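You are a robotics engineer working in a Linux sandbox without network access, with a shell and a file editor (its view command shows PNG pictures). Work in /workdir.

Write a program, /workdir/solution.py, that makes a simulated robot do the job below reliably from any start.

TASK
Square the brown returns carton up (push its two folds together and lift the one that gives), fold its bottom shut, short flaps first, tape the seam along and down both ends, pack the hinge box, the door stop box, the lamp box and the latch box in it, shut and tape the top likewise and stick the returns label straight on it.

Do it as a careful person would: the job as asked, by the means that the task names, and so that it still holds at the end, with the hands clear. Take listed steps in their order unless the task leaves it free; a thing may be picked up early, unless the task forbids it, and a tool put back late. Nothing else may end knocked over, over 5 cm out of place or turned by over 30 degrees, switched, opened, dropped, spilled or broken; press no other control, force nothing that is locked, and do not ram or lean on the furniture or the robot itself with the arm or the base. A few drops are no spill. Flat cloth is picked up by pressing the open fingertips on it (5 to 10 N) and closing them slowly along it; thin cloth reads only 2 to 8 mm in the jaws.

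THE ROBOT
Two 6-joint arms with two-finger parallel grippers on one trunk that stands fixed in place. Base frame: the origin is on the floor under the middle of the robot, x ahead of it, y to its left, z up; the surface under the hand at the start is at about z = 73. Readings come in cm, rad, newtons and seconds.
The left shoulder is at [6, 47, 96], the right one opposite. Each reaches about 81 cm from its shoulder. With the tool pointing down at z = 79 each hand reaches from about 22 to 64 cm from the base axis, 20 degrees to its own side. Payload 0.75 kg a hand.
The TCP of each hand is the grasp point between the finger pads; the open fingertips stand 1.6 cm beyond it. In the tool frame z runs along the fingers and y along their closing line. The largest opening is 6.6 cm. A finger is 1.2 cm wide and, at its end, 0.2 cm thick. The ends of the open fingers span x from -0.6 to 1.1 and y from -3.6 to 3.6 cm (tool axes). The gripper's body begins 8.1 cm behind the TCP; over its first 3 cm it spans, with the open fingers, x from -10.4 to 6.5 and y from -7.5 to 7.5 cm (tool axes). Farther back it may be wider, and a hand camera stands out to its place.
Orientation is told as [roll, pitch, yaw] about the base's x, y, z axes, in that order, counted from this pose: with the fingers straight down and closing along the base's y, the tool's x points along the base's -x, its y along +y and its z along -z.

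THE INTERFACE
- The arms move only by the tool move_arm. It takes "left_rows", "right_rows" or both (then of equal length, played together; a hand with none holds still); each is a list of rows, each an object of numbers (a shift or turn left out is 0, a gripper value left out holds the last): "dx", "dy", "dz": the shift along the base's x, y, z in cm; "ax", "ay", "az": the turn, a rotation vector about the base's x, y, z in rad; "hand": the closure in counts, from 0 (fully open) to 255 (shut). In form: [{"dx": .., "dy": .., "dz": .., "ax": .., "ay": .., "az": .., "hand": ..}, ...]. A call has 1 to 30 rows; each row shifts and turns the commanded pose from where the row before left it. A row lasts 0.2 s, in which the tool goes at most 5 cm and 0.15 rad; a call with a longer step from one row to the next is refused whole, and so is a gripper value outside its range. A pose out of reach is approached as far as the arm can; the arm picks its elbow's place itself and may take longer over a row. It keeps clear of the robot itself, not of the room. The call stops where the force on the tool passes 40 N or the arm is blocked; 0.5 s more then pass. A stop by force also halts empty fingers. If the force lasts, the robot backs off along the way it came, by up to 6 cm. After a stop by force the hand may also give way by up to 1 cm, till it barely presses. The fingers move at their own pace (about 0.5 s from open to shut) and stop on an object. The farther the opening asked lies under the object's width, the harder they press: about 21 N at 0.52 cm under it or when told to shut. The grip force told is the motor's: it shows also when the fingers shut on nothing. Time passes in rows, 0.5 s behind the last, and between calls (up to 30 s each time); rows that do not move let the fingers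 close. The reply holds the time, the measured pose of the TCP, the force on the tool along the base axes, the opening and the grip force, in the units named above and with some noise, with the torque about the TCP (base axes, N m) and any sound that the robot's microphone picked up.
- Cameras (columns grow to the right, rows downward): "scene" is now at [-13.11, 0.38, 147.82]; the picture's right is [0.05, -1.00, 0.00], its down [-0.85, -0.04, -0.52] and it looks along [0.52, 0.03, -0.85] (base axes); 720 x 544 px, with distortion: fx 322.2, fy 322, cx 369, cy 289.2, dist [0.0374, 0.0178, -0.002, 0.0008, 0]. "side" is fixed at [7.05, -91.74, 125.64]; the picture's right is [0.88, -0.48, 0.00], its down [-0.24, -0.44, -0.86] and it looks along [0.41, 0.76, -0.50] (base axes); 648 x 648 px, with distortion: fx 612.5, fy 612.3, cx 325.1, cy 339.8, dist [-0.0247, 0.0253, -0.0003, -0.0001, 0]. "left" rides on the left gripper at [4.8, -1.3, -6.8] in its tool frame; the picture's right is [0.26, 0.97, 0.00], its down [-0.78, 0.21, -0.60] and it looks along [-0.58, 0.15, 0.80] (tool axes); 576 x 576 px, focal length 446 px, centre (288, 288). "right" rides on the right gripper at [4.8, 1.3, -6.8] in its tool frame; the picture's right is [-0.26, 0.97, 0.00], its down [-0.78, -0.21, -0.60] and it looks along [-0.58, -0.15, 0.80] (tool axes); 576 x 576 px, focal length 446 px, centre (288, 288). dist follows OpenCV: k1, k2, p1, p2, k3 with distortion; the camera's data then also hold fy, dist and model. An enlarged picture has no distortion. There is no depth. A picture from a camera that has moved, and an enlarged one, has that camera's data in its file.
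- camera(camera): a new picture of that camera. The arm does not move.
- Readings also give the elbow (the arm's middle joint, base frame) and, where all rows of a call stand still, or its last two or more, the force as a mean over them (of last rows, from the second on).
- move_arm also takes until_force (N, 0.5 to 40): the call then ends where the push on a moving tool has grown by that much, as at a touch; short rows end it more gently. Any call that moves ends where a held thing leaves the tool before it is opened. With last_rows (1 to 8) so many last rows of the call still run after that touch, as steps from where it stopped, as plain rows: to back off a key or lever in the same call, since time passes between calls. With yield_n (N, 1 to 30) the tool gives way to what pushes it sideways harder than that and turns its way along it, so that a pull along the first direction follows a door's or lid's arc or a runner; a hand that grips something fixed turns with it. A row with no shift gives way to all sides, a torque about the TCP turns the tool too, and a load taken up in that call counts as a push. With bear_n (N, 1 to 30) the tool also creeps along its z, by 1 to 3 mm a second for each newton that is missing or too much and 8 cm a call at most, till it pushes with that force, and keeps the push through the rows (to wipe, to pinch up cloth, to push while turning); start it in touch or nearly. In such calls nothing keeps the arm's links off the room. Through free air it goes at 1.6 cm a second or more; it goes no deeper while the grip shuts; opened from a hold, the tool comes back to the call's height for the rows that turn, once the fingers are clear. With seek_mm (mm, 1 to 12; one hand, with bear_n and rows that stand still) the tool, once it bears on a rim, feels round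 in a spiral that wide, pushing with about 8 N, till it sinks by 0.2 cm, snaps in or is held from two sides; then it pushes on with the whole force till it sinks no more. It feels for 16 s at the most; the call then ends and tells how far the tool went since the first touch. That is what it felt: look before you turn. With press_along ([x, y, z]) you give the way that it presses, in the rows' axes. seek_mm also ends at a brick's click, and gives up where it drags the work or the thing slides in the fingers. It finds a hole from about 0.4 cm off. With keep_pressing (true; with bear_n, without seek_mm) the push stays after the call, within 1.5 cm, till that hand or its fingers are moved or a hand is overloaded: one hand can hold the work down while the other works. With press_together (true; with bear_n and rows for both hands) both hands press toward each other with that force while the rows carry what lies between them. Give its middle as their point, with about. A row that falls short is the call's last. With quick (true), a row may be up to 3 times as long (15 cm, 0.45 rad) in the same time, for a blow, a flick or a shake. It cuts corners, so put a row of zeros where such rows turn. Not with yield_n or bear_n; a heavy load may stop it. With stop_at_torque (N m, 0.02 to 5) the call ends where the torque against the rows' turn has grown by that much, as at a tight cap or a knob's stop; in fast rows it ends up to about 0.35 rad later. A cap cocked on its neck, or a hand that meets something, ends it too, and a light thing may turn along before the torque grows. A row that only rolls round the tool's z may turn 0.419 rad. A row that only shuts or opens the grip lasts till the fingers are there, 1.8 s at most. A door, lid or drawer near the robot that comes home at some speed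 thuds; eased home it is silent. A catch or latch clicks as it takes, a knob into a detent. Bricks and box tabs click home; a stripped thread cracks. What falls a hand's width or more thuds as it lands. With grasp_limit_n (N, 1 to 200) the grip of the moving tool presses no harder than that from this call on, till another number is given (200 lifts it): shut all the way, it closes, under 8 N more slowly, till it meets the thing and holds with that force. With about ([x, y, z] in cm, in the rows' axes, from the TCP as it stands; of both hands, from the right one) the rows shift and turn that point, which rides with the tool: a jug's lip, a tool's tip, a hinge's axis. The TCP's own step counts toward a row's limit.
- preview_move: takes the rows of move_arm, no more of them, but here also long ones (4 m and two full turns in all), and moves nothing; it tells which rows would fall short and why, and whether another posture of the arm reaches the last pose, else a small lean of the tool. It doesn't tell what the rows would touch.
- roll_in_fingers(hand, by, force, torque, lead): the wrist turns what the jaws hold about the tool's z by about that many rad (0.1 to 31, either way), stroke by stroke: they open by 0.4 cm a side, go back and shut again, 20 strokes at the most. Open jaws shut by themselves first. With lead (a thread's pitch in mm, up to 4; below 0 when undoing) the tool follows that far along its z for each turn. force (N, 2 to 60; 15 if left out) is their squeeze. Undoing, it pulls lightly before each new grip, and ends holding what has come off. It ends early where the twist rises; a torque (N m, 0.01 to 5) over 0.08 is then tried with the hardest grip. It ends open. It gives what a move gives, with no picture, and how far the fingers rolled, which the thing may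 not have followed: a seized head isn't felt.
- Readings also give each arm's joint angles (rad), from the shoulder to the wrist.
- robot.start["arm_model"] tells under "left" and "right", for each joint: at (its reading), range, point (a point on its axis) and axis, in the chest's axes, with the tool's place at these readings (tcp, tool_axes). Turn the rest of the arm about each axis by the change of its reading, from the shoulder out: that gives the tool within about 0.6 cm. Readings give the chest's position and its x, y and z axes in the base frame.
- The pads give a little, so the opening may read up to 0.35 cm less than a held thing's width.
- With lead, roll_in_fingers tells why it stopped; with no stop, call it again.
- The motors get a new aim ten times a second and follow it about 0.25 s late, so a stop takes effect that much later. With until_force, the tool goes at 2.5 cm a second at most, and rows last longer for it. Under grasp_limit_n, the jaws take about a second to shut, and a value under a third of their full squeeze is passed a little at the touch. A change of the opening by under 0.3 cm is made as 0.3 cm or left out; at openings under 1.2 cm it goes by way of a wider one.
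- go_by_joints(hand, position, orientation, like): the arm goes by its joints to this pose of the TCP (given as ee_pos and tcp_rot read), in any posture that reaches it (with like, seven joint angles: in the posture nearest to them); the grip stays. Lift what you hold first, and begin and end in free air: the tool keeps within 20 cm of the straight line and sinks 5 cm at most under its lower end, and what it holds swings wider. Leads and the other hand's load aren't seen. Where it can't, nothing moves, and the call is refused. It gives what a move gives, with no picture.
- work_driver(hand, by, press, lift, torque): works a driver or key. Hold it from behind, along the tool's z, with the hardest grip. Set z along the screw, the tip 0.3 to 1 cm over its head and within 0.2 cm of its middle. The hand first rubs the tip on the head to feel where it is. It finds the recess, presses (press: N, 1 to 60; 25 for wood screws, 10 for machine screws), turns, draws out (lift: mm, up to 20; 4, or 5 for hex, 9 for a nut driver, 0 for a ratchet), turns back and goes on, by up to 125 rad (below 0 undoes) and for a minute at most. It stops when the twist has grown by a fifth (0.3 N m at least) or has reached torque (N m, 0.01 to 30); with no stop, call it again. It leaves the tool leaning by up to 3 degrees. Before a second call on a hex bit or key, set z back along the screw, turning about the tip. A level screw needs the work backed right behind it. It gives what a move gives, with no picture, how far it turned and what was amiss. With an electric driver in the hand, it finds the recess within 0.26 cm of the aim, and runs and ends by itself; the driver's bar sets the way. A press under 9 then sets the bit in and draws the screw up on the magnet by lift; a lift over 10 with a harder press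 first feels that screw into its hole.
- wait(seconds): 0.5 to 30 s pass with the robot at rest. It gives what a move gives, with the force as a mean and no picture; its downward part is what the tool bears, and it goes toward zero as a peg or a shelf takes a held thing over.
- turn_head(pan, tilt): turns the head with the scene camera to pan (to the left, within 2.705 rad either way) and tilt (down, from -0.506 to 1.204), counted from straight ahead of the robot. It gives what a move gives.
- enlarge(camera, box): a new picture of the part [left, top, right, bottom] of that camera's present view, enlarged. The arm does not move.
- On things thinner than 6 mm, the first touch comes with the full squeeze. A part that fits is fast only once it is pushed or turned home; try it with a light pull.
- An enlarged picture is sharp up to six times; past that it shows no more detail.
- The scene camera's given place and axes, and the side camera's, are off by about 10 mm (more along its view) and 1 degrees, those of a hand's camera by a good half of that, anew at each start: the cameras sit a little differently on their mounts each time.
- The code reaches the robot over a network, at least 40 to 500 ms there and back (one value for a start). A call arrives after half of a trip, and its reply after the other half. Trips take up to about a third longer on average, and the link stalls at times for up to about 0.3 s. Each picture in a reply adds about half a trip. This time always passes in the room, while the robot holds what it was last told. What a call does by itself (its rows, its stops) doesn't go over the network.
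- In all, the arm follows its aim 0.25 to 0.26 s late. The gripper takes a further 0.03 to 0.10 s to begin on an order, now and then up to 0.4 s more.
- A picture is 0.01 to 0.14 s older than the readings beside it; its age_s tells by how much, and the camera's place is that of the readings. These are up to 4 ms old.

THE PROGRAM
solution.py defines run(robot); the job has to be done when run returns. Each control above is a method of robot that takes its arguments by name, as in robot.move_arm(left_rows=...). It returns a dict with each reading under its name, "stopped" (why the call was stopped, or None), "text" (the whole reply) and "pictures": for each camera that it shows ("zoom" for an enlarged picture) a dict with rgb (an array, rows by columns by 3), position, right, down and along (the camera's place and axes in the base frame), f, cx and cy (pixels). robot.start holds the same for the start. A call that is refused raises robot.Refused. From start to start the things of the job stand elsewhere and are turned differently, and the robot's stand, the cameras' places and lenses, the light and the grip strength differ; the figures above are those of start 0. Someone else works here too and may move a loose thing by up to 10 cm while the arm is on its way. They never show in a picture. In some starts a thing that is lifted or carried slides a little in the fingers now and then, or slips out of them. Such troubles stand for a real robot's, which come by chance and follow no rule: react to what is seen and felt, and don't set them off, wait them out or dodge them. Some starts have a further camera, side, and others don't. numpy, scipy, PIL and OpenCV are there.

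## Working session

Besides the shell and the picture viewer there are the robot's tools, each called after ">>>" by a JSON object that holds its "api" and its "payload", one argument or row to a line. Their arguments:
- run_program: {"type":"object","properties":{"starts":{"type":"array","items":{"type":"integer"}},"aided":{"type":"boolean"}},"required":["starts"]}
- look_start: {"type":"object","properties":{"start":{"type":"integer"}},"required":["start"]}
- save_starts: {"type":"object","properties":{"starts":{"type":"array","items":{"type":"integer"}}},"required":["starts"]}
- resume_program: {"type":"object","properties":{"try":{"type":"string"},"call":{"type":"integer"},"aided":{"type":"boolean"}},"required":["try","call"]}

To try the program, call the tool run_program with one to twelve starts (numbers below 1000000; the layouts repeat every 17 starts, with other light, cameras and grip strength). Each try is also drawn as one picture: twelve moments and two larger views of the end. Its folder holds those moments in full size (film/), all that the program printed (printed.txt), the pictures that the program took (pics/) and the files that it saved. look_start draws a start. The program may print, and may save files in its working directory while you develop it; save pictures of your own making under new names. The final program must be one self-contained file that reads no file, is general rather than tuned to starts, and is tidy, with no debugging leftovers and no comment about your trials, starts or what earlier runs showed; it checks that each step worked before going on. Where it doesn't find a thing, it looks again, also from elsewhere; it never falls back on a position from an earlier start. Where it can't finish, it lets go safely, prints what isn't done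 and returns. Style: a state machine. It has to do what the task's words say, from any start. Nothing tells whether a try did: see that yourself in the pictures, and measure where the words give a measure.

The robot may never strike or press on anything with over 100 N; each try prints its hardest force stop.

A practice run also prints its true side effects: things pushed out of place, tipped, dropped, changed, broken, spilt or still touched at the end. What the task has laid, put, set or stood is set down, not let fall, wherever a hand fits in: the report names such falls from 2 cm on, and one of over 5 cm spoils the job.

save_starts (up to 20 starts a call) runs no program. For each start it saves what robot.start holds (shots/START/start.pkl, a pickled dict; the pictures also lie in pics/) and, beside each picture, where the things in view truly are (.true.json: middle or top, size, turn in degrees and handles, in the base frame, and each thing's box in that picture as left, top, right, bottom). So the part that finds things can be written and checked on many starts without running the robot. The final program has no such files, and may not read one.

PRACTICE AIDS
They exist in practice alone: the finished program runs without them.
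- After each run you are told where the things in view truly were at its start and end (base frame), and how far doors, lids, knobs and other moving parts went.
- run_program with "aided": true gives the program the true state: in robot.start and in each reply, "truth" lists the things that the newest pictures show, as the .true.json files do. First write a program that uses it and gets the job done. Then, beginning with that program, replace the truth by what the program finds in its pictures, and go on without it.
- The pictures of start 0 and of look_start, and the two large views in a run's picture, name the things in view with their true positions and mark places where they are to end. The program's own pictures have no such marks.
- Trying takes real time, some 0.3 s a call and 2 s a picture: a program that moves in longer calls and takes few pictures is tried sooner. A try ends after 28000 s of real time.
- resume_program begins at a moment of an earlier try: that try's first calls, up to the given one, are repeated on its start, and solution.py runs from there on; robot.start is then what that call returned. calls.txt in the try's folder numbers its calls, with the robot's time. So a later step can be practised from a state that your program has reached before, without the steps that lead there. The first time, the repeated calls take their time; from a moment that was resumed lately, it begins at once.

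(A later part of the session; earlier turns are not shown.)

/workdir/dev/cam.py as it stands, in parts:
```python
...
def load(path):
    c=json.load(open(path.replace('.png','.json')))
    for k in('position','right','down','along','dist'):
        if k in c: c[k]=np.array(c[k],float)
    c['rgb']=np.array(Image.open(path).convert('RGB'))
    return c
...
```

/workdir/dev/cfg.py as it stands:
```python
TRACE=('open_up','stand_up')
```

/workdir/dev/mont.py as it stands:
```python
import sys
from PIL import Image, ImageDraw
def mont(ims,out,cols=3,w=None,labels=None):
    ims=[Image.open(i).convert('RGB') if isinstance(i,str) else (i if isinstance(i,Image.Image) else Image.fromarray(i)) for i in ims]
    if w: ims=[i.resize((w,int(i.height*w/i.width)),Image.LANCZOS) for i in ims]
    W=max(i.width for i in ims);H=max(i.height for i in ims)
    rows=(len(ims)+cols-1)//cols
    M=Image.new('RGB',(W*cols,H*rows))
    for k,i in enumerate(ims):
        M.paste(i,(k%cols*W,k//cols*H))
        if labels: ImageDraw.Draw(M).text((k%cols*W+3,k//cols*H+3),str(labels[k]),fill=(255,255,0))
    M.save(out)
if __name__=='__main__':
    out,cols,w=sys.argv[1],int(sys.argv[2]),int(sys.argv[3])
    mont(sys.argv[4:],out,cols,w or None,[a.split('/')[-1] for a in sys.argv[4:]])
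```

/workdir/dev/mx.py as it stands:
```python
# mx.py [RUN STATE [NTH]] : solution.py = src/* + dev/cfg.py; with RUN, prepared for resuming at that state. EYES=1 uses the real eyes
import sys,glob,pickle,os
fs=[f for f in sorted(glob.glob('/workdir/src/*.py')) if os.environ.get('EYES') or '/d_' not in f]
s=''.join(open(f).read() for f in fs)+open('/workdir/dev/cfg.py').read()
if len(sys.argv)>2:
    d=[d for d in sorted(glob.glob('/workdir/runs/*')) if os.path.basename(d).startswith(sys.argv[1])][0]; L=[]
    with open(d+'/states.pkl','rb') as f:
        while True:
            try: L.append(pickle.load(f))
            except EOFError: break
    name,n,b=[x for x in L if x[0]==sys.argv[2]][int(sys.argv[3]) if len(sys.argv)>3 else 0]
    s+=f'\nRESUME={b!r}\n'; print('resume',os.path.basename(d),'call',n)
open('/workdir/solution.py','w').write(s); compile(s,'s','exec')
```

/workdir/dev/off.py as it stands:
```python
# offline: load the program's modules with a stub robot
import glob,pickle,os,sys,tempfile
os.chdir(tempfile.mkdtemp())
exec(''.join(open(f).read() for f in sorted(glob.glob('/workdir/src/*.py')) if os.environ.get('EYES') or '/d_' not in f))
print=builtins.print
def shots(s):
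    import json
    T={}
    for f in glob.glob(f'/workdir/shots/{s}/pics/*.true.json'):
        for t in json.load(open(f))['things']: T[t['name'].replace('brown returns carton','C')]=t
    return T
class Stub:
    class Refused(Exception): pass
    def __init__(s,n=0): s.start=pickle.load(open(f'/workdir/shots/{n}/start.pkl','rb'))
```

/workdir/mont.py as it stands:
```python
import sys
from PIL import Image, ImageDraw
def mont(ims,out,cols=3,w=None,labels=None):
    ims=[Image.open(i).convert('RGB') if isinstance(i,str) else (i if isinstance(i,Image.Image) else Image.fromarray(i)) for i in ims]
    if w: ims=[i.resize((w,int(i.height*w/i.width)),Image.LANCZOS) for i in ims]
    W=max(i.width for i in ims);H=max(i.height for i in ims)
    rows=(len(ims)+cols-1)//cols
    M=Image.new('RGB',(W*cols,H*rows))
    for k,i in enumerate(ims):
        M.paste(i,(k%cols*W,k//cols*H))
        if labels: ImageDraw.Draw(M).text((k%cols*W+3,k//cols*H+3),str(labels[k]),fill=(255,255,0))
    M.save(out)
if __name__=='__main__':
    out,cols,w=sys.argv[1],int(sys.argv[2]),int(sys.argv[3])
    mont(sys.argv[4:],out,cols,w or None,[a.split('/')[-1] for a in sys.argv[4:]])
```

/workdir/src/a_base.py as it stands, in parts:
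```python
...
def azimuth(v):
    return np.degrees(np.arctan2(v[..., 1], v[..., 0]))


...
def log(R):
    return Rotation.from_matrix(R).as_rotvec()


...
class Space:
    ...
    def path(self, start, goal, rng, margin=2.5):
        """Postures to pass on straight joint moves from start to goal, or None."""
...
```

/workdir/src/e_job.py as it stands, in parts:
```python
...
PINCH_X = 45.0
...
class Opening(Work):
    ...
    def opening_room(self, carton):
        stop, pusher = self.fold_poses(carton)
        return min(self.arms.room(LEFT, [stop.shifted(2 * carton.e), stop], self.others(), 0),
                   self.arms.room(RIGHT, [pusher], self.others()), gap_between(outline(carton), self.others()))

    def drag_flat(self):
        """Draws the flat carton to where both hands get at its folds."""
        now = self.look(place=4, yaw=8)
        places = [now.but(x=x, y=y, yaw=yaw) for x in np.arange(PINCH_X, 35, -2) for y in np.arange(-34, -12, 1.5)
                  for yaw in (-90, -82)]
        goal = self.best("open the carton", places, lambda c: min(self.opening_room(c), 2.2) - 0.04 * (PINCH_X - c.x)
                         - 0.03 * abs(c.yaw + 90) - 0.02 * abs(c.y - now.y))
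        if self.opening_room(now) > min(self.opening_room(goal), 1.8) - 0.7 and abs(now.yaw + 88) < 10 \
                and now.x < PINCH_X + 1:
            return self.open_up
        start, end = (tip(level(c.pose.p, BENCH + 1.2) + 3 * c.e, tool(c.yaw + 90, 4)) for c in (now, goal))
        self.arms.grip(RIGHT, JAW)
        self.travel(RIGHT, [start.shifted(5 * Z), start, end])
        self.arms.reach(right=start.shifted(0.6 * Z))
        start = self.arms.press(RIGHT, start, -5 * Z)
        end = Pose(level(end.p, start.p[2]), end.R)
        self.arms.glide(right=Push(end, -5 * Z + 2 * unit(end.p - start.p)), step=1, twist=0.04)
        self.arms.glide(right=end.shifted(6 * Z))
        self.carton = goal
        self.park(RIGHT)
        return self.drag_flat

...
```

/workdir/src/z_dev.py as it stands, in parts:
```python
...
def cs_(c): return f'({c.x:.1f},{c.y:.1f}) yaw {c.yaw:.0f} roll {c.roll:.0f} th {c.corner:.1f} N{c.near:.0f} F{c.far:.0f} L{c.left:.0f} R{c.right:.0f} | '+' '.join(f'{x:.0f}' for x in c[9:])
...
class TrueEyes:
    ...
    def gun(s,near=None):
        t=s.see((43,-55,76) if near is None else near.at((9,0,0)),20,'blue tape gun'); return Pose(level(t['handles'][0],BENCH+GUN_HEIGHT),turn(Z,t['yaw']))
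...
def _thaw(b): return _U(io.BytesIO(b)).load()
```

```bash
cd /workdir && python3 - <<'E'
s=open('src/e_job.py').read()
s=s.replace("min(self.opening_room(c), 2.2) - 0.04 * (PINCH_X - c.x)","min(self.opening_room(c), 1.8) - 0.07 * (PINCH_X - c.x)").replace("min(self.opening_room(goal), 1.8) - 0.7","min(self.opening_room(goal), 1.6) - 0.6")
open('src/e_job.py','w').write(s)
E
cat > lg.sh <<'E'
#!/bin/bash
# lg.sh [RUN] : logs of all tries of the newest run (env G= grep pattern, N= last lines, W= width)
R=${1:-$(ls runs | tail -1 | cut -c1-3)}; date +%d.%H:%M
for d in runs/${R}_*; do echo "## $d"; grep -a "${G:-.}" $d/log.txt | tail -n ${N:-200} | cut -c1-${W:-170}; done
E
chmod +x lg.sh; python3 dev/mx.py
```

```text
(no output)
```

>>> {"api": "run_program", "payload": {
  "starts": [0,8,13,14],
  "aided": true
}}

```text
start 0: the program ran to its end; ended at 113 s after 83 calls; force stops 0; side effects: none; picture: runs/069_start0/film.png
truly, at the start (base frame, cm): brown returns carton middle [37.9, -21.5, 73.2], turned -76.0 degrees; hinge box middle [30.6, 16.3, 74.9], turned -87.0 degrees; brown returns carton inside top [33.5, -22.6, 81.8], turned -76.0 degrees; door stop box middle [31.1, 6.1, 75.4], turned -87.0 degrees; lamp box middle [38.4, 16.7, 76.3], turned -87.0 degrees; latch box middle [39.1, 6.6, 75.1], turned -87.0 degrees; returns label middle [50.4, 1.5, 80.5], turned -61.0 degrees; brown returns carton left wall middle [37.0, -18.1, 73.9], turned to 2.0 degrees (shut 90.0, open 0.0); brown returns carton left bottom flap middle [28.3, -20.2, 73.9], turned to 0.0 degrees (shut 90.0, open 0.0); brown returns carton front bottom flap middle [28.8, -23.7, 73.2], turned to 0.0 degrees (shut 90.0, open 0.0); brown returns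 carton left top flap middle [45.8, -16.0, 73.9], turned to 0.0 degrees (shut 90.0, open 0.0); brown returns carton front top flap middle [47.0, -19.3, 73.2], turned to 0.0 degrees (shut 90.0, open 0.0); spares tray middle [34.9, 11.3, 73.6], turned -87.0 degrees; label feeder middle [52.7, 2.8, 76.7], turned -61.0 degrees; brown returns carton back wall middle [41.9, -38.1, 74.2], turned to 178.0 degrees (shut 90.0, open 0.0); brown returns carton back bottom flap middle [32.7, -40.3, 74.2], turned to 0.0 degrees (shut 90.0, open 0.0)
truly, at the end (base frame, cm): brown returns carton middle [31.3, -23.9, 86.6], turned -59.0 degrees; hinge box middle [30.6, 16.3, 74.9], turned -87.0 degrees; brown returns carton inside top [38.7, -19.5, 91.1], turned -59.0 degrees; door stop box middle [31.1, 6.1, 75.4], turned -87.0 degrees; lamp box middle [38.4, 16.7, 76.3], turned -87.0 degrees; latch box middle [39.1, 6.6, 75.1], turned -87.0 degrees; returns label middle [50.4, 1.5, 80.5], turned -61.0 degrees; brown returns carton back bottom flap middle [47.1, -15.6, 96.0], turned to -6.6 degrees (shut 90.0, open 0.0); brown returns carton left bottom flap middle [32.7, -9.5, 95.6], turned to -0.0 degrees (shut 90.0, open 0.0); brown returns carton left wall middle [32.7, -9.5, 86.6], turned to 86.3 degrees (shut 90.0, open 0.0); brown returns carton back wall middle [46.7, -15.9, 86.6], turned to 93.7 degrees (shut 90.0, open 0.0); brown returns carton left top flap middle [32.7, -9.4, 77.7], turned to -1.4 degrees (shut 90.0, open 0.0); brown returns carton front bottom flap middle [31.3, -23.9, 96.0], turned to 0.2 degrees (shut 90.0, open 0.0); brown returns carton right bottom flap middle [45.3, -30.4, 95.6], turned to 0.1 degrees (shut 90.0, open 0.0); brown returns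 carton back top flap middle [46.7, -15.9, 77.3], turned to -0.6 degrees (shut 90.0, open 0.0); brown returns carton front top flap middle [31.3, -23.9, 77.3], turned to 0.6 degrees (shut 90.0, open 0.0)
truly, parts that move: brown returns carton left wall turns from 90 (shut) to 0 (open) degrees: 2 at the start, 2 to 129.3 on the way, 86.3 at the end; brown returns carton left bottom flap turns from 90 (shut) to 0 (open) degrees: 0 at the start, 0 to 0 on the way, -0 at the end; brown returns carton front bottom flap turns from 90 (shut) to 0 (open) degrees: 0 at the start, 0 to 0.2 on the way, 0.2 at the end; brown returns carton left top flap turns from 90 (shut) to 0 (open) degrees: 0 at the start, -1.4 to 0 on the way, -1.4 at the end; brown returns carton front top flap turns from 90 (shut) to 0 (open) degrees: 0 at the start, 0 to 2 on the way, 0.6 at the end; brown returns carton back wall turns from 90 (shut) to 0 (open) degrees: 178 at the start, 50.7 to 178 on the way, 93.7 at the end; brown returns carton back bottom flap turns from 90 (shut) to 0 (open) degrees: 0 at the start, -26.6 to 0.1 on the way, -6.6 at the end; brown returns carton back top flap turns from 90 (shut) to 0 (open) degrees: 0 at the start, -1 to 0 on the way, -0.6 at the end

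start 8: the program ran to its end; ended at 65 s after 56 calls; force stops 1, the hardest at 43 N; side effects: returns gun is still touched; picture: runs/069_start8/film.png
truly, at the start (base frame, cm): brown returns carton middle [37.8, -5.2, 73.2], turned -84.0 degrees; hinge box middle [37.2, 20.4, 74.9], turned 79.0 degrees; brown returns carton inside top [33.4, -5.7, 81.8], turned -84.0 degrees; door stop box middle [39.1, 30.5, 75.4], turned 79.0 degrees; lamp box middle [29.5, 21.9, 76.3], turned 79.0 degrees; latch box middle [31.3, 32.0, 75.1], turned 79.0 degrees; returns label middle [55.6, 23.1, 80.5], turned -115.0 degrees; brown returns carton left wall middle [37.4, -1.7, 73.9], turned to 2.0 degrees (shut 90.0, open 0.0); brown returns carton left bottom flap middle [28.5, -2.7, 73.9], turned to 0.0 degrees (shut 90.0, open 0.0); brown returns carton front bottom flap middle [28.5, -6.2, 73.2], turned to 0.0 degrees (shut 90.0, open 0.0); brown returns carton left top flap middle [46.4, -0.7, 73.9], turned to 0.0 degrees (shut 90.0, open 0.0); spares tray middle [34.3, 26.3, 73.6], turned 79.0 degrees; brown returns carton front top flap middle [47.1, -4.2, 73.2], turned to 0.0 degrees (shut 90.0, open 0.0); brown returns carton back wall middle [39.6, -22.1, 74.2], turned to 178.0 degrees (shut 90.0, open 0.0); brown returns carton back bottom flap middle [30.3, -23.1, 74.2], turned to 0.0 degrees (shut 90.0, open 0.0); brown returns carton back top flap middle [49.0, -21.1, 74.2], turned to 0.0 degrees (shut 90.0, open 0.0)
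truly, at the end (base frame, cm): brown returns carton middle [42.6, -15.8, 73.2], turned -82.0 degrees; hinge box middle [37.2, 20.4, 74.9], turned 79.0 degrees; brown returns carton inside top [38.2, -16.4, 81.9], turned -82.0 degrees; door stop box middle [39.1, 30.5, 75.4], turned 79.0 degrees; lamp box middle [29.5, 21.9, 76.3], turned 79.0 degrees; latch box middle [31.3, 32.0, 75.1], turned 79.0 degrees; returns label middle [55.6, 23.1, 80.5], turned -115.0 degrees; blue tape gun middle [45.2, -49.6, 76.2], turned -15.0 degrees; brown returns carton left wall middle [42.1, -12.3, 73.9], turned to 2.0 degrees (shut 90.0, open 0.0); brown returns carton left bottom flap middle [33.2, -13.6, 73.9], turned to 0.0 degrees (shut 90.0, open 0.0); brown returns carton back wall middle [45.1, -32.6, 74.2], turned to 178.0 degrees (shut 90.0, open 0.0); brown returns carton front bottom flap middle [33.4, -17.1, 73.2], turned to -0.0 degrees (shut 90.0, open 0.0); brown returns carton left top flap middle [51.0, -11.0, 73.9], turned to 0.0 degrees (shut 90.0, open 0.0); brown returns carton back bottom flap middle [35.8, -33.9, 74.2], turned to 0.0 degrees (shut 90.0, open 0.0); brown returns carton back top flap middle [54.4, -31.2, 74.2], turned to 0.0 degrees (shut 90.0, open 0.0); brown returns carton front top flap middle [51.9, -14.4, 73.2], turned to -0.0 degrees (shut 90.0, open 0.0)
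truly, parts that move: brown returns carton left wall turns from 90 (shut) to 0 (open) degrees: 2 at the start, 2 to 2 on the way, 2 at the end; brown returns carton left bottom flap turns from 90 (shut) to 0 (open) degrees: 0 at the start, 0 to 0 on the way, 0 at the end; brown returns carton front bottom flap turns from 90 (shut) to 0 (open) degrees: 0 at the start, 0 to 0 on the way, -0 at the end; brown returns carton left top flap turns from 90 (shut) to 0 (open) degrees: 0 at the start, 0 to 0 on the way, 0 at the end; brown returns carton front top flap turns from 90 (shut) to 0 (open) degrees: 0 at the start, 0 to 0 on the way, -0 at the end; brown returns carton back wall turns from 90 (shut) to 0 (open) degrees: 178 at the start, 178 to 178 on the way, 178 at the end; brown returns carton back bottom flap turns from 90 (shut) to 0 (open) degrees: 0 at the start, 0 to 0 on the way, 0 at the end; brown returns carton back top flap turns from 90 (shut) to 0 (open) degrees: 0 at the start, 0 to 0 on the way, 0 at the end

start 13: the program ran to its end; ended at 77 s after 60 calls; force stops 0; side effects: none; picture: runs/069_start13/film.png
truly, at the start (base frame, cm): brown returns carton middle [50.0, -15.8, 73.2], turned -107.0 degrees; hinge box middle [43.9, 16.2, 74.9], turned 90.0 degrees; brown returns carton inside top [45.7, -14.5, 81.8], turned -107.0 degrees; door stop box middle [43.8, 26.4, 75.4], turned 90.0 degrees; lamp box middle [36.1, 16.2, 76.3], turned 90.0 degrees; latch box middle [35.8, 26.4, 75.1], turned 90.0 degrees; returns label middle [57.8, 10.4, 80.5], turned -75.0 degrees; spares tray middle [39.9, 21.4, 73.6], turned 90.0 degrees; brown returns carton left bottom flap middle [42.4, -9.8, 73.9], turned to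 0.0 degrees (shut 90.0, open 0.0); brown returns carton front bottom flap middle [41.0, -13.1, 73.2], turned to 0.0 degrees (shut 90.0, open 0.0); label feeder middle [60.3, 11.1, 76.7], turned -75.0 degrees; brown returns carton left wall middle [51.0, -12.4, 73.9], turned to 2.0 degrees (shut 90.0, open 0.0); brown returns carton back bottom flap middle [36.0, -29.3, 74.2], turned to 0.0 degrees (shut 90.0, open 0.0); brown returns carton right bottom flap middle [35.4, -32.8, 73.5], turned to -0.0 degrees (shut 90.0, open 0.0); brown returns carton back wall middle [45.0, -32.0, 74.2], turned to 178.0 degrees (shut 90.0, open 0.0); brown returns carton left top flap middle [59.6, -15.1, 73.9], turned to 0.0 degrees (shut 90.0, open 0.0)
truly, at the end (base frame, cm): brown returns carton middle [42.2, -14.3, 73.2], turned -109.0 degrees; hinge box middle [43.9, 16.2, 74.9], turned 90.0 degrees; brown returns carton inside top [38.0, -12.8, 81.8], turned -109.0 degrees; door stop box middle [43.8, 26.4, 75.4], turned 90.0 degrees; lamp box middle [36.1, 16.2, 76.3], turned 90.0 degrees; latch box middle [35.8, 26.4, 75.1], turned 90.0 degrees; returns label middle [57.8, 10.4, 80.5], turned -75.0 degrees; blue tape gun middle [45.0, -53.7, 75.9], turned 9.0 degrees; brown returns carton right wall middle [35.4, -33.6, 73.5], turned to 2.0 degrees (shut 90.0, open 0.0); brown returns carton right bottom flap middle [26.9, -30.6, 73.5], turned to -0.0 degrees (shut 90.0, open 0.0); brown returns carton right top flap middle [43.9, -36.6, 73.5], turned to -0.0 degrees (shut 90.0, open 0.0); brown returns carton back wall middle [36.6, -30.3, 74.2], turned to 178.0 degrees (shut 90.0, open 0.0); brown returns carton back bottom flap middle [27.7, -27.2, 74.2], turned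 to 0.0 degrees (shut 90.0, open 0.0); brown returns carton back top flap middle [45.4, -33.4, 74.2], turned to 0.0 degrees (shut 90.0, open 0.0); spares tray middle [39.9, 21.4, 73.6], turned 90.0 degrees
truly, parts that move: brown returns carton left bottom flap turns from 90 (shut) to 0 (open) degrees: 0 at the start, 0 to 0 on the way, 0 at the end; brown returns carton front bottom flap turns from 90 (shut) to 0 (open) degrees: 0 at the start, 0 to 0 on the way, 0 at the end; brown returns carton left wall turns from 90 (shut) to 0 (open) degrees: 2 at the start, 2 to 2 on the way, 2 at the end; brown returns carton back bottom flap turns from 90 (shut) to 0 (open) degrees: 0 at the start, 0 to 0 on the way, 0 at the end; brown returns carton right bottom flap turns from 90 (shut) to 0 (open) degrees: -0 at the start, -0 to -0 on the way, -0 at the end; brown returns carton back wall turns from 90 (shut) to 0 (open) degrees: 178 at the start, 178 to 178 on the way, 178 at the end; brown returns carton left top flap turns from 90 (shut) to 0 (open) degrees: 0 at the start, 0 to 0 on the way, 0 at the end; brown returns carton front top flap turns from 90 (shut) to 0 (open) degrees: 0 at the start, 0 to 0 on the way, 0 at the end

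start 14: the program ran to its end; ended at 99 s after 72 calls; force stops 0; side effects: none; picture: runs/069_start14/film.png
truly, at the start (base frame, cm): brown returns carton middle [42.0, -11.8, 73.2], turned -90.0 degrees; hinge box middle [32.9, 24.1, 74.9], turned -95.0 degrees; brown returns carton inside top [37.5, -11.8, 81.8], turned -90.0 degrees; door stop box middle [31.9, 13.9, 75.4], turned -95.0 degrees; lamp box middle [40.7, 23.3, 76.3], turned -95.0 degrees; latch box middle [39.9, 13.1, 75.1], turned -95.0 degrees; returns label middle [51.9, 15.7, 80.5], turned -90.0 degrees; brown returns carton left bottom flap middle [33.0, -8.3, 73.9], turned to 0.0 degrees (shut 90.0, open 0.0); brown returns carton front bottom flap middle [32.6, -11.8, 73.2], turned to 0.0 degrees (shut 90.0, open 0.0); brown returns carton left wall middle [42.0, -8.3, 73.9], turned to 2.0 degrees (shut 90.0, open 0.0); brown returns carton back bottom flap middle [32.6, -28.8, 74.2], turned to 0.0 degrees (shut 90.0, open 0.0); brown returns carton back wall middle [42.0, -28.8, 74.2], turned to 178.0 degrees (shut 90.0, open 0.0); brown returns carton left top flap middle [51.0, -8.3, 73.9], turned to 0.0 degrees (shut 90.0, open 0.0); brown returns carton front top flap middle [51.4, -11.8, 73.2], turned to 0.0 degrees (shut 90.0, open 0.0); brown returns carton right bottom flap middle [33.0, -32.3, 73.5], turned to -0.0 degrees (shut 90.0, open 0.0); spares tray middle [36.4, 18.5, 73.6], turned -95.0 degrees
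truly, at the end (base frame, cm): brown returns carton middle [31.4, -25.6, 86.6], turned -60.0 degrees; hinge box middle [32.9, 24.1, 74.9], turned -95.0 degrees; brown returns carton inside top [38.9, -21.2, 91.1], turned -60.0 degrees; door stop box middle [31.9, 13.9, 75.4], turned -95.0 degrees; lamp box middle [40.7, 23.3, 76.3], turned -95.0 degrees; latch box middle [39.9, 13.1, 75.1], turned -95.0 degrees; returns label middle [51.9, 15.7, 80.5], turned -90.0 degrees; brown returns carton back bottom flap middle [46.9, -16.4, 96.0], turned to -8.3 degrees (shut 90.0, open 0.0); brown returns carton left bottom flap middle [32.8, -10.6, 95.6], turned to -0.1 degrees (shut 90.0, open 0.0); brown returns carton left wall middle [32.8, -10.6, 86.6], turned to 90.4 degrees (shut 90.0, open 0.0); brown returns carton back wall middle [46.4, -16.7, 86.6], turned to 89.6 degrees (shut 90.0, open 0.0); brown returns carton left top flap middle [32.7, -10.5, 77.7], turned to -1.4 degrees (shut 90.0, open 0.0); brown returns carton front bottom flap middle [31.5, -25.6, 96.0], turned to 0.3 degrees (shut 90.0, open 0.0); brown returns carton right bottom flap middle [45.0, -31.7, 95.6], turned to 0.1 degrees (shut 90.0, open 0.0); brown returns carton back top flap middle [46.4, -16.7, 77.3], turned to -0.3 degrees (shut 90.0, open 0.0); brown returns carton right wall middle [45.1, -31.7, 86.6], turned to 90.4 degrees (shut 90.0, open 0.0)
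truly, parts that move: brown returns carton left bottom flap turns from 90 (shut) to 0 (open) degrees: 0 at the start, -0.1 to 0 on the way, -0.1 at the end; brown returns carton front bottom flap turns from 90 (shut) to 0 (open) degrees: 0 at the start, 0 to 0.3 on the way, 0.3 at the end; brown returns carton left wall turns from 90 (shut) to 0 (open) degrees: 2 at the start, 2 to 132.1 on the way, 90.4 at the end; brown returns carton back bottom flap turns from 90 (shut) to 0 (open) degrees: 0 at the start, -29.6 to 0 on the way, -8.3 at the end; brown returns carton back wall turns from 90 (shut) to 0 (open) degrees: 178 at the start, 47.9 to 178 on the way, 89.6 at the end; brown returns carton left top flap turns from 90 (shut) to 0 (open) degrees: 0 at the start, -1.4 to 0 on the way, -1.4 at the end; brown returns carton front top flap turns from 90 (shut) to 0 (open) degrees: 0 at the start, 0 to 2.2 on the way, 0.3 at the end; brown returns carton right bottom flap turns from 90 (shut) to 0 (open) degrees: -0 at the start, -0 to 0.1 on the way, 0.1 at the end
```

```bash
cd /workdir && G='==\|carton\|!\|FAILED\|rror\|Trouble\|line' ./lg.sh
```

```text
30.02:04
## runs/069_start0
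== survey n=0 t=0.0
    carton n=4 (39.9,-29.8) yaw -76 roll 90 th 2.0 N0 F0 L0 R-0 | 0 0 0 -0 up 0.0
== drag_flat n=12 t=5.2
    carton n=13 (39.9,-29.8) yaw -76 roll 90 th 2.0 N0 F0 L0 R-0 | 0 0 0 -0 up 0.0
== drag_flat n=21 t=17.0
    carton n=22 (43.0,-29.5) yaw -82 roll 90 th 2.0 N0 F0 L0 R-0 | 0 0 0 -0 up 0.0
== open_up n=22 t=17.0
    carton n=29 (43.0,-29.5) yaw -82 roll 90 th 2.0 N0 F0 L0 R-0 | 0 0 0 -0 up 0.0
    carton n=50 (43.0,-28.6) yaw -78 roll 90 th 13.6 N0 F0 L0 R-0 | 0 0 0 -0 up 0.0
== push_out n=50 t=57.0
    carton n=56 (44.8,-28.1) yaw -84 roll 90 th 12.9 N0 F0 L0 R-0 | 0 0 0 -0 up -0.0
== push_out n=56 t=66.5
== stand_up n=56 t=66.5
    carton n=60 (44.8,-28.1) yaw -84 roll 90 th 12.9 N0 F0 L0 R-0 | 0 0 0 -0 up 0.0
    carton n=66 (38.3,-21.1) yaw -61 roll 0 th 25.1 N0 F-11 L-0 R0 | 1 -1 0 0 up 0.6
== square_up n=66 t=83.8
    carton n=73 (39.0,-20.2) yaw -61 roll 1 th 77.9 N0 F-5 L-0 R0 | 0 -1 -1 0 up 0.1
    carton n=77 (38.8,-20.0) yaw -61 roll 2 th 85.9 N0 F-6 L-0 R0 | 1 -1 -1 0 up 0.1
    carton n=81 (38.7,-20.2) yaw -61 roll 2 th 90.9 N0 F-6 L-0 R0 | 1 -1 -1 0 up 0.1
FAILED     stop = self.move(left, right, **options)
  File "solution.py", line 419, in move
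  File "solution.py", line 396, in commands
    raise Trouble(f"the {hand} arm can't reach {push.pose.p.round()}")
<run_path>.Trouble: the right arm can't reach [ 42.  -8. 104.]
## runs/069_start13
== survey n=0 t=0.0
    carton n=4 (47.5,-23.9) yaw -107 roll 90 th 2.0 N0 F0 L0 R-0 | 0 0 0 0 up 0.0
== drag_flat n=11 t=5.2
    carton n=12 (47.5,-23.9) yaw -107 roll 90 th 2.0 N0 F0 L0 R-0 | 0 0 0 0 up 0.0
== drag_flat n=20 t=20.7
    carton n=21 (41.9,-22.9) yaw -110 roll 90 th 2.0 N0 F0 L0 R-0 | 0 0 0 0 up 0.0
== drag_flat n=30 t=34.6
    carton n=31 (39.5,-22.3) yaw -110 roll 90 th 2.0 N0 F0 L0 R-0 | 0 0 0 0 up 0.0
== drag_flat n=40 t=48.5
    carton n=41 (39.5,-22.3) yaw -109 roll 90 th 2.0 N0 F0 L0 R-0 | 0 0 0 0 up 0.0
== drag_flat n=50 t=62.5
    carton n=51 (39.5,-22.3) yaw -109 roll 90 th 2.0 N0 F0 L0 R-0 | 0 0 0 0 up 0.0
== drag_flat n=60 t=76.7
## runs/069_start14
== survey n=0 t=0.0
    carton n=3 (42.0,-20.3) yaw -90 roll 90 th 2.0 N0 F0 L0 R-0 | 0 0 0 -0 up 0.0
== drag_flat n=10 t=4.2
    carton n=11 (42.0,-20.3) yaw -90 roll 90 th 2.0 N0 F0 L0 R-0 | 0 0 0 -0 up 0.0
== open_up n=11 t=4.2
    carton n=18 (42.0,-20.3) yaw -90 roll 90 th 2.0 N0 F0 L0 R-0 | 0 0 0 -0 up 0.0
    carton n=38 (42.5,-19.5) yaw -90 roll 90 th 14.0 N0 F0 L0 R-0 | 0 0 0 -0 up -0.0
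== push_out n=38 t=43.6
    carton n=45 (44.8,-19.8) yaw -92 roll 90 th 13.2 N0 F-0 L0 R-0 | 0 0 0 -0 up 0.0
== push_out n=45 t=53.9
== stand_up n=45 t=53.9
    carton n=49 (44.8,-19.8) yaw -92 roll 90 th 13.2 N0 F-0 L-0 R-0 | 0 0 0 -0 up 0.0
    carton n=55 (38.0,-20.4) yaw -63 roll 2 th 25.2 N0 F-12 L-0 R0 | 1 -1 0 0 up 0.6
== square_up n=55 t=71.0
    carton n=62 (38.6,-20.4) yaw -63 roll 0 th 76.4 N0 F-5 L-0 R0 | 0 -0 -1 0 up 0.1
    carton n=66 (38.2,-20.1) yaw -63 roll 1 th 86.8 N0 F-6 L-0 R0 | 0 -0 -1 0 up 0.1
    carton n=70 (40.1,-22.6) yaw -62 roll 1 th 111.3 N0 F-5 L-0 R0 | 0 -0 -1 0 up 0.1
FAILED     stop = self.move(left, right, **options)
  File "solution.py", line 419, in move
  File "solution.py", line 396, in commands
    raise Trouble(f"the {hand} arm can't reach {push.pose.p.round()}")
<run_path>.Trouble: the right arm can't reach [ 43.  -9. 104.]
## runs/069_start8
== survey n=0 t=0.0
    carton n=4 (38.7,-13.7) yaw -84 roll 90 th 2.0 N0 F0 L0 R0 | 0 0 0 0 up 0.0
== drag_flat n=11 t=4.9
    carton n=12 (38.7,-13.7) yaw -84 roll 90 th 2.0 N0 F0 L0 R0 | 0 0 0 0 up 0.0
== drag_flat n=19 t=18.6
    carton n=20 (41.1,-19.0) yaw -81 roll 90 th 2.0 N0 F0 L0 R0 | 0 0 0 0 up 0.0
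== drag_flat n=28 t=30.8
    carton n=29 (41.9,-20.3) yaw -80 roll 90 th 2.0 N0 F0 L0 R0 | 0 0 0 0 up 0.0
== drag_flat n=37 t=42.8
    carton n=38 (42.7,-21.9) yaw -80 roll 90 th 2.0 N0 F0 L0 R0 | 0 0 0 0 up 0.0
== drag_flat n=46 t=54.3
    carton n=47 (43.9,-24.2) yaw -82 roll 90 th 2.0 N0 F0 L0 R0 | 0 0 0 0 up 0.0
== open_up n=47 t=54.3
    carton n=54 (43.8,-24.2) yaw -82 roll 90 th 2.0 N-0 F0 L0 R0 | 0 0 0 0 up 0.0
   ! 55 64.7 ['stopped in row 5 (right hand): the force on the tool passed its limit at 43 N (the readings are from after the stop); the commanded pose is now the measure
FAILED     ~~~~~~~~~~^^^^^^^^^^^^^^^^^^^^^^^^^^^^^^^^^^^^^^^^^^^^^^^^^^^^^^^^^^^
  File "solution.py", line 463, in reach
  File "solution.py", line 445, in glide
    raise Trouble(f"a move ended early: {stop}")
<run_path>.Trouble: a move ended early: stopped in row 5 (right hand): the force on the tool passed its limit at 43 N (the readings are from after the stop); the commande
```

```bash
cd /workdir && cat >> dev/off.py <<'E'
def pk(path):
    L=[]
    with open(path,'rb') as f:
        while True:
            try: L.append(pickle.load(f))
            except EOFError: return L
def rundir(r): return [d for d in sorted(glob.glob('/workdir/runs/*')) if os.path.basename(d).startswith(r)][0]
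def thaw(r,state,nth=0):
    name,n,T,data=pickle.loads([x for x in pk(rundir(r)+'/states.pkl') if x[0]==state][nth][2])
    j=Job.__new__(Job); j.__dict__=_thaw(data); return j,T
E
cat > dev/t3.py <<'E'
exec(open('/workdir/dev/off.py').read())
for r in('069_start8','069_start13'):
  for k in range(4):
    j,T=thaw(r,'drag_flat',k); print(j.gun.p,azimuth(j.gun.R[:,0]),T['blue tape gun'] if k==0 else '',cs_(j.carton)[:24],j.opening_room(j.carton))
E
python3 dev/t3.py; python3 mont.py v/a.png 4 450 $(ls runs/069_start8/pics/*.png | head -4)
```

```text
[ 34.3 -46.9  75.9] 19.999999999999996 {'name': 'blue tape gun', 'centre': [42.5, -42.1, 75.9], 'size': [30.7, 12.5, 5.8], 'yaw': 20.0, 'tilt': 0, 'foot_top_z': [73.0, 78.8], 'handles': [[34.3, -46.9, 75.9]]} (38.7,-13.7) yaw -84 rol -2.7541713013813993
[ 34.3 -46.9  75.9] 19.999999999999996  (45.0,-28.0) yaw -90 rol -0.8064018678551057
[ 34.3 -46.9  75.9] 19.999999999999996  (45.0,-28.0) yaw -90 rol -0.8071490900851064
[ 34.3 -46.9  75.9] 19.999999999999996  (45.0,-28.0) yaw -90 rol -0.8072386632419124
[ 36.  -56.9  75.9] 9.0 {'name': 'blue tape gun', 'centre': [45.0, -53.7, 75.9], 'size': [30.7, 12.5, 5.8], 'yaw': 9.0, 'tilt': 0, 'foot_top_z': [73.0, 78.8], 'handles': [[36.0, -56.9, 75.9]]} (47.5,-23.9) yaw -107 ro -99
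[ 36.  -56.9  75.9] 9.0  (39.0,-22.0) yaw -90 rol 2.0290802501309253
[ 36.  -56.9  75.9] 9.0  (39.0,-22.0) yaw -90 rol 2.0290802501309253
[ 36.  -56.9  75.9] 9.0  (39.0,-22.0) yaw -90 rol 2.0290802501309253
```

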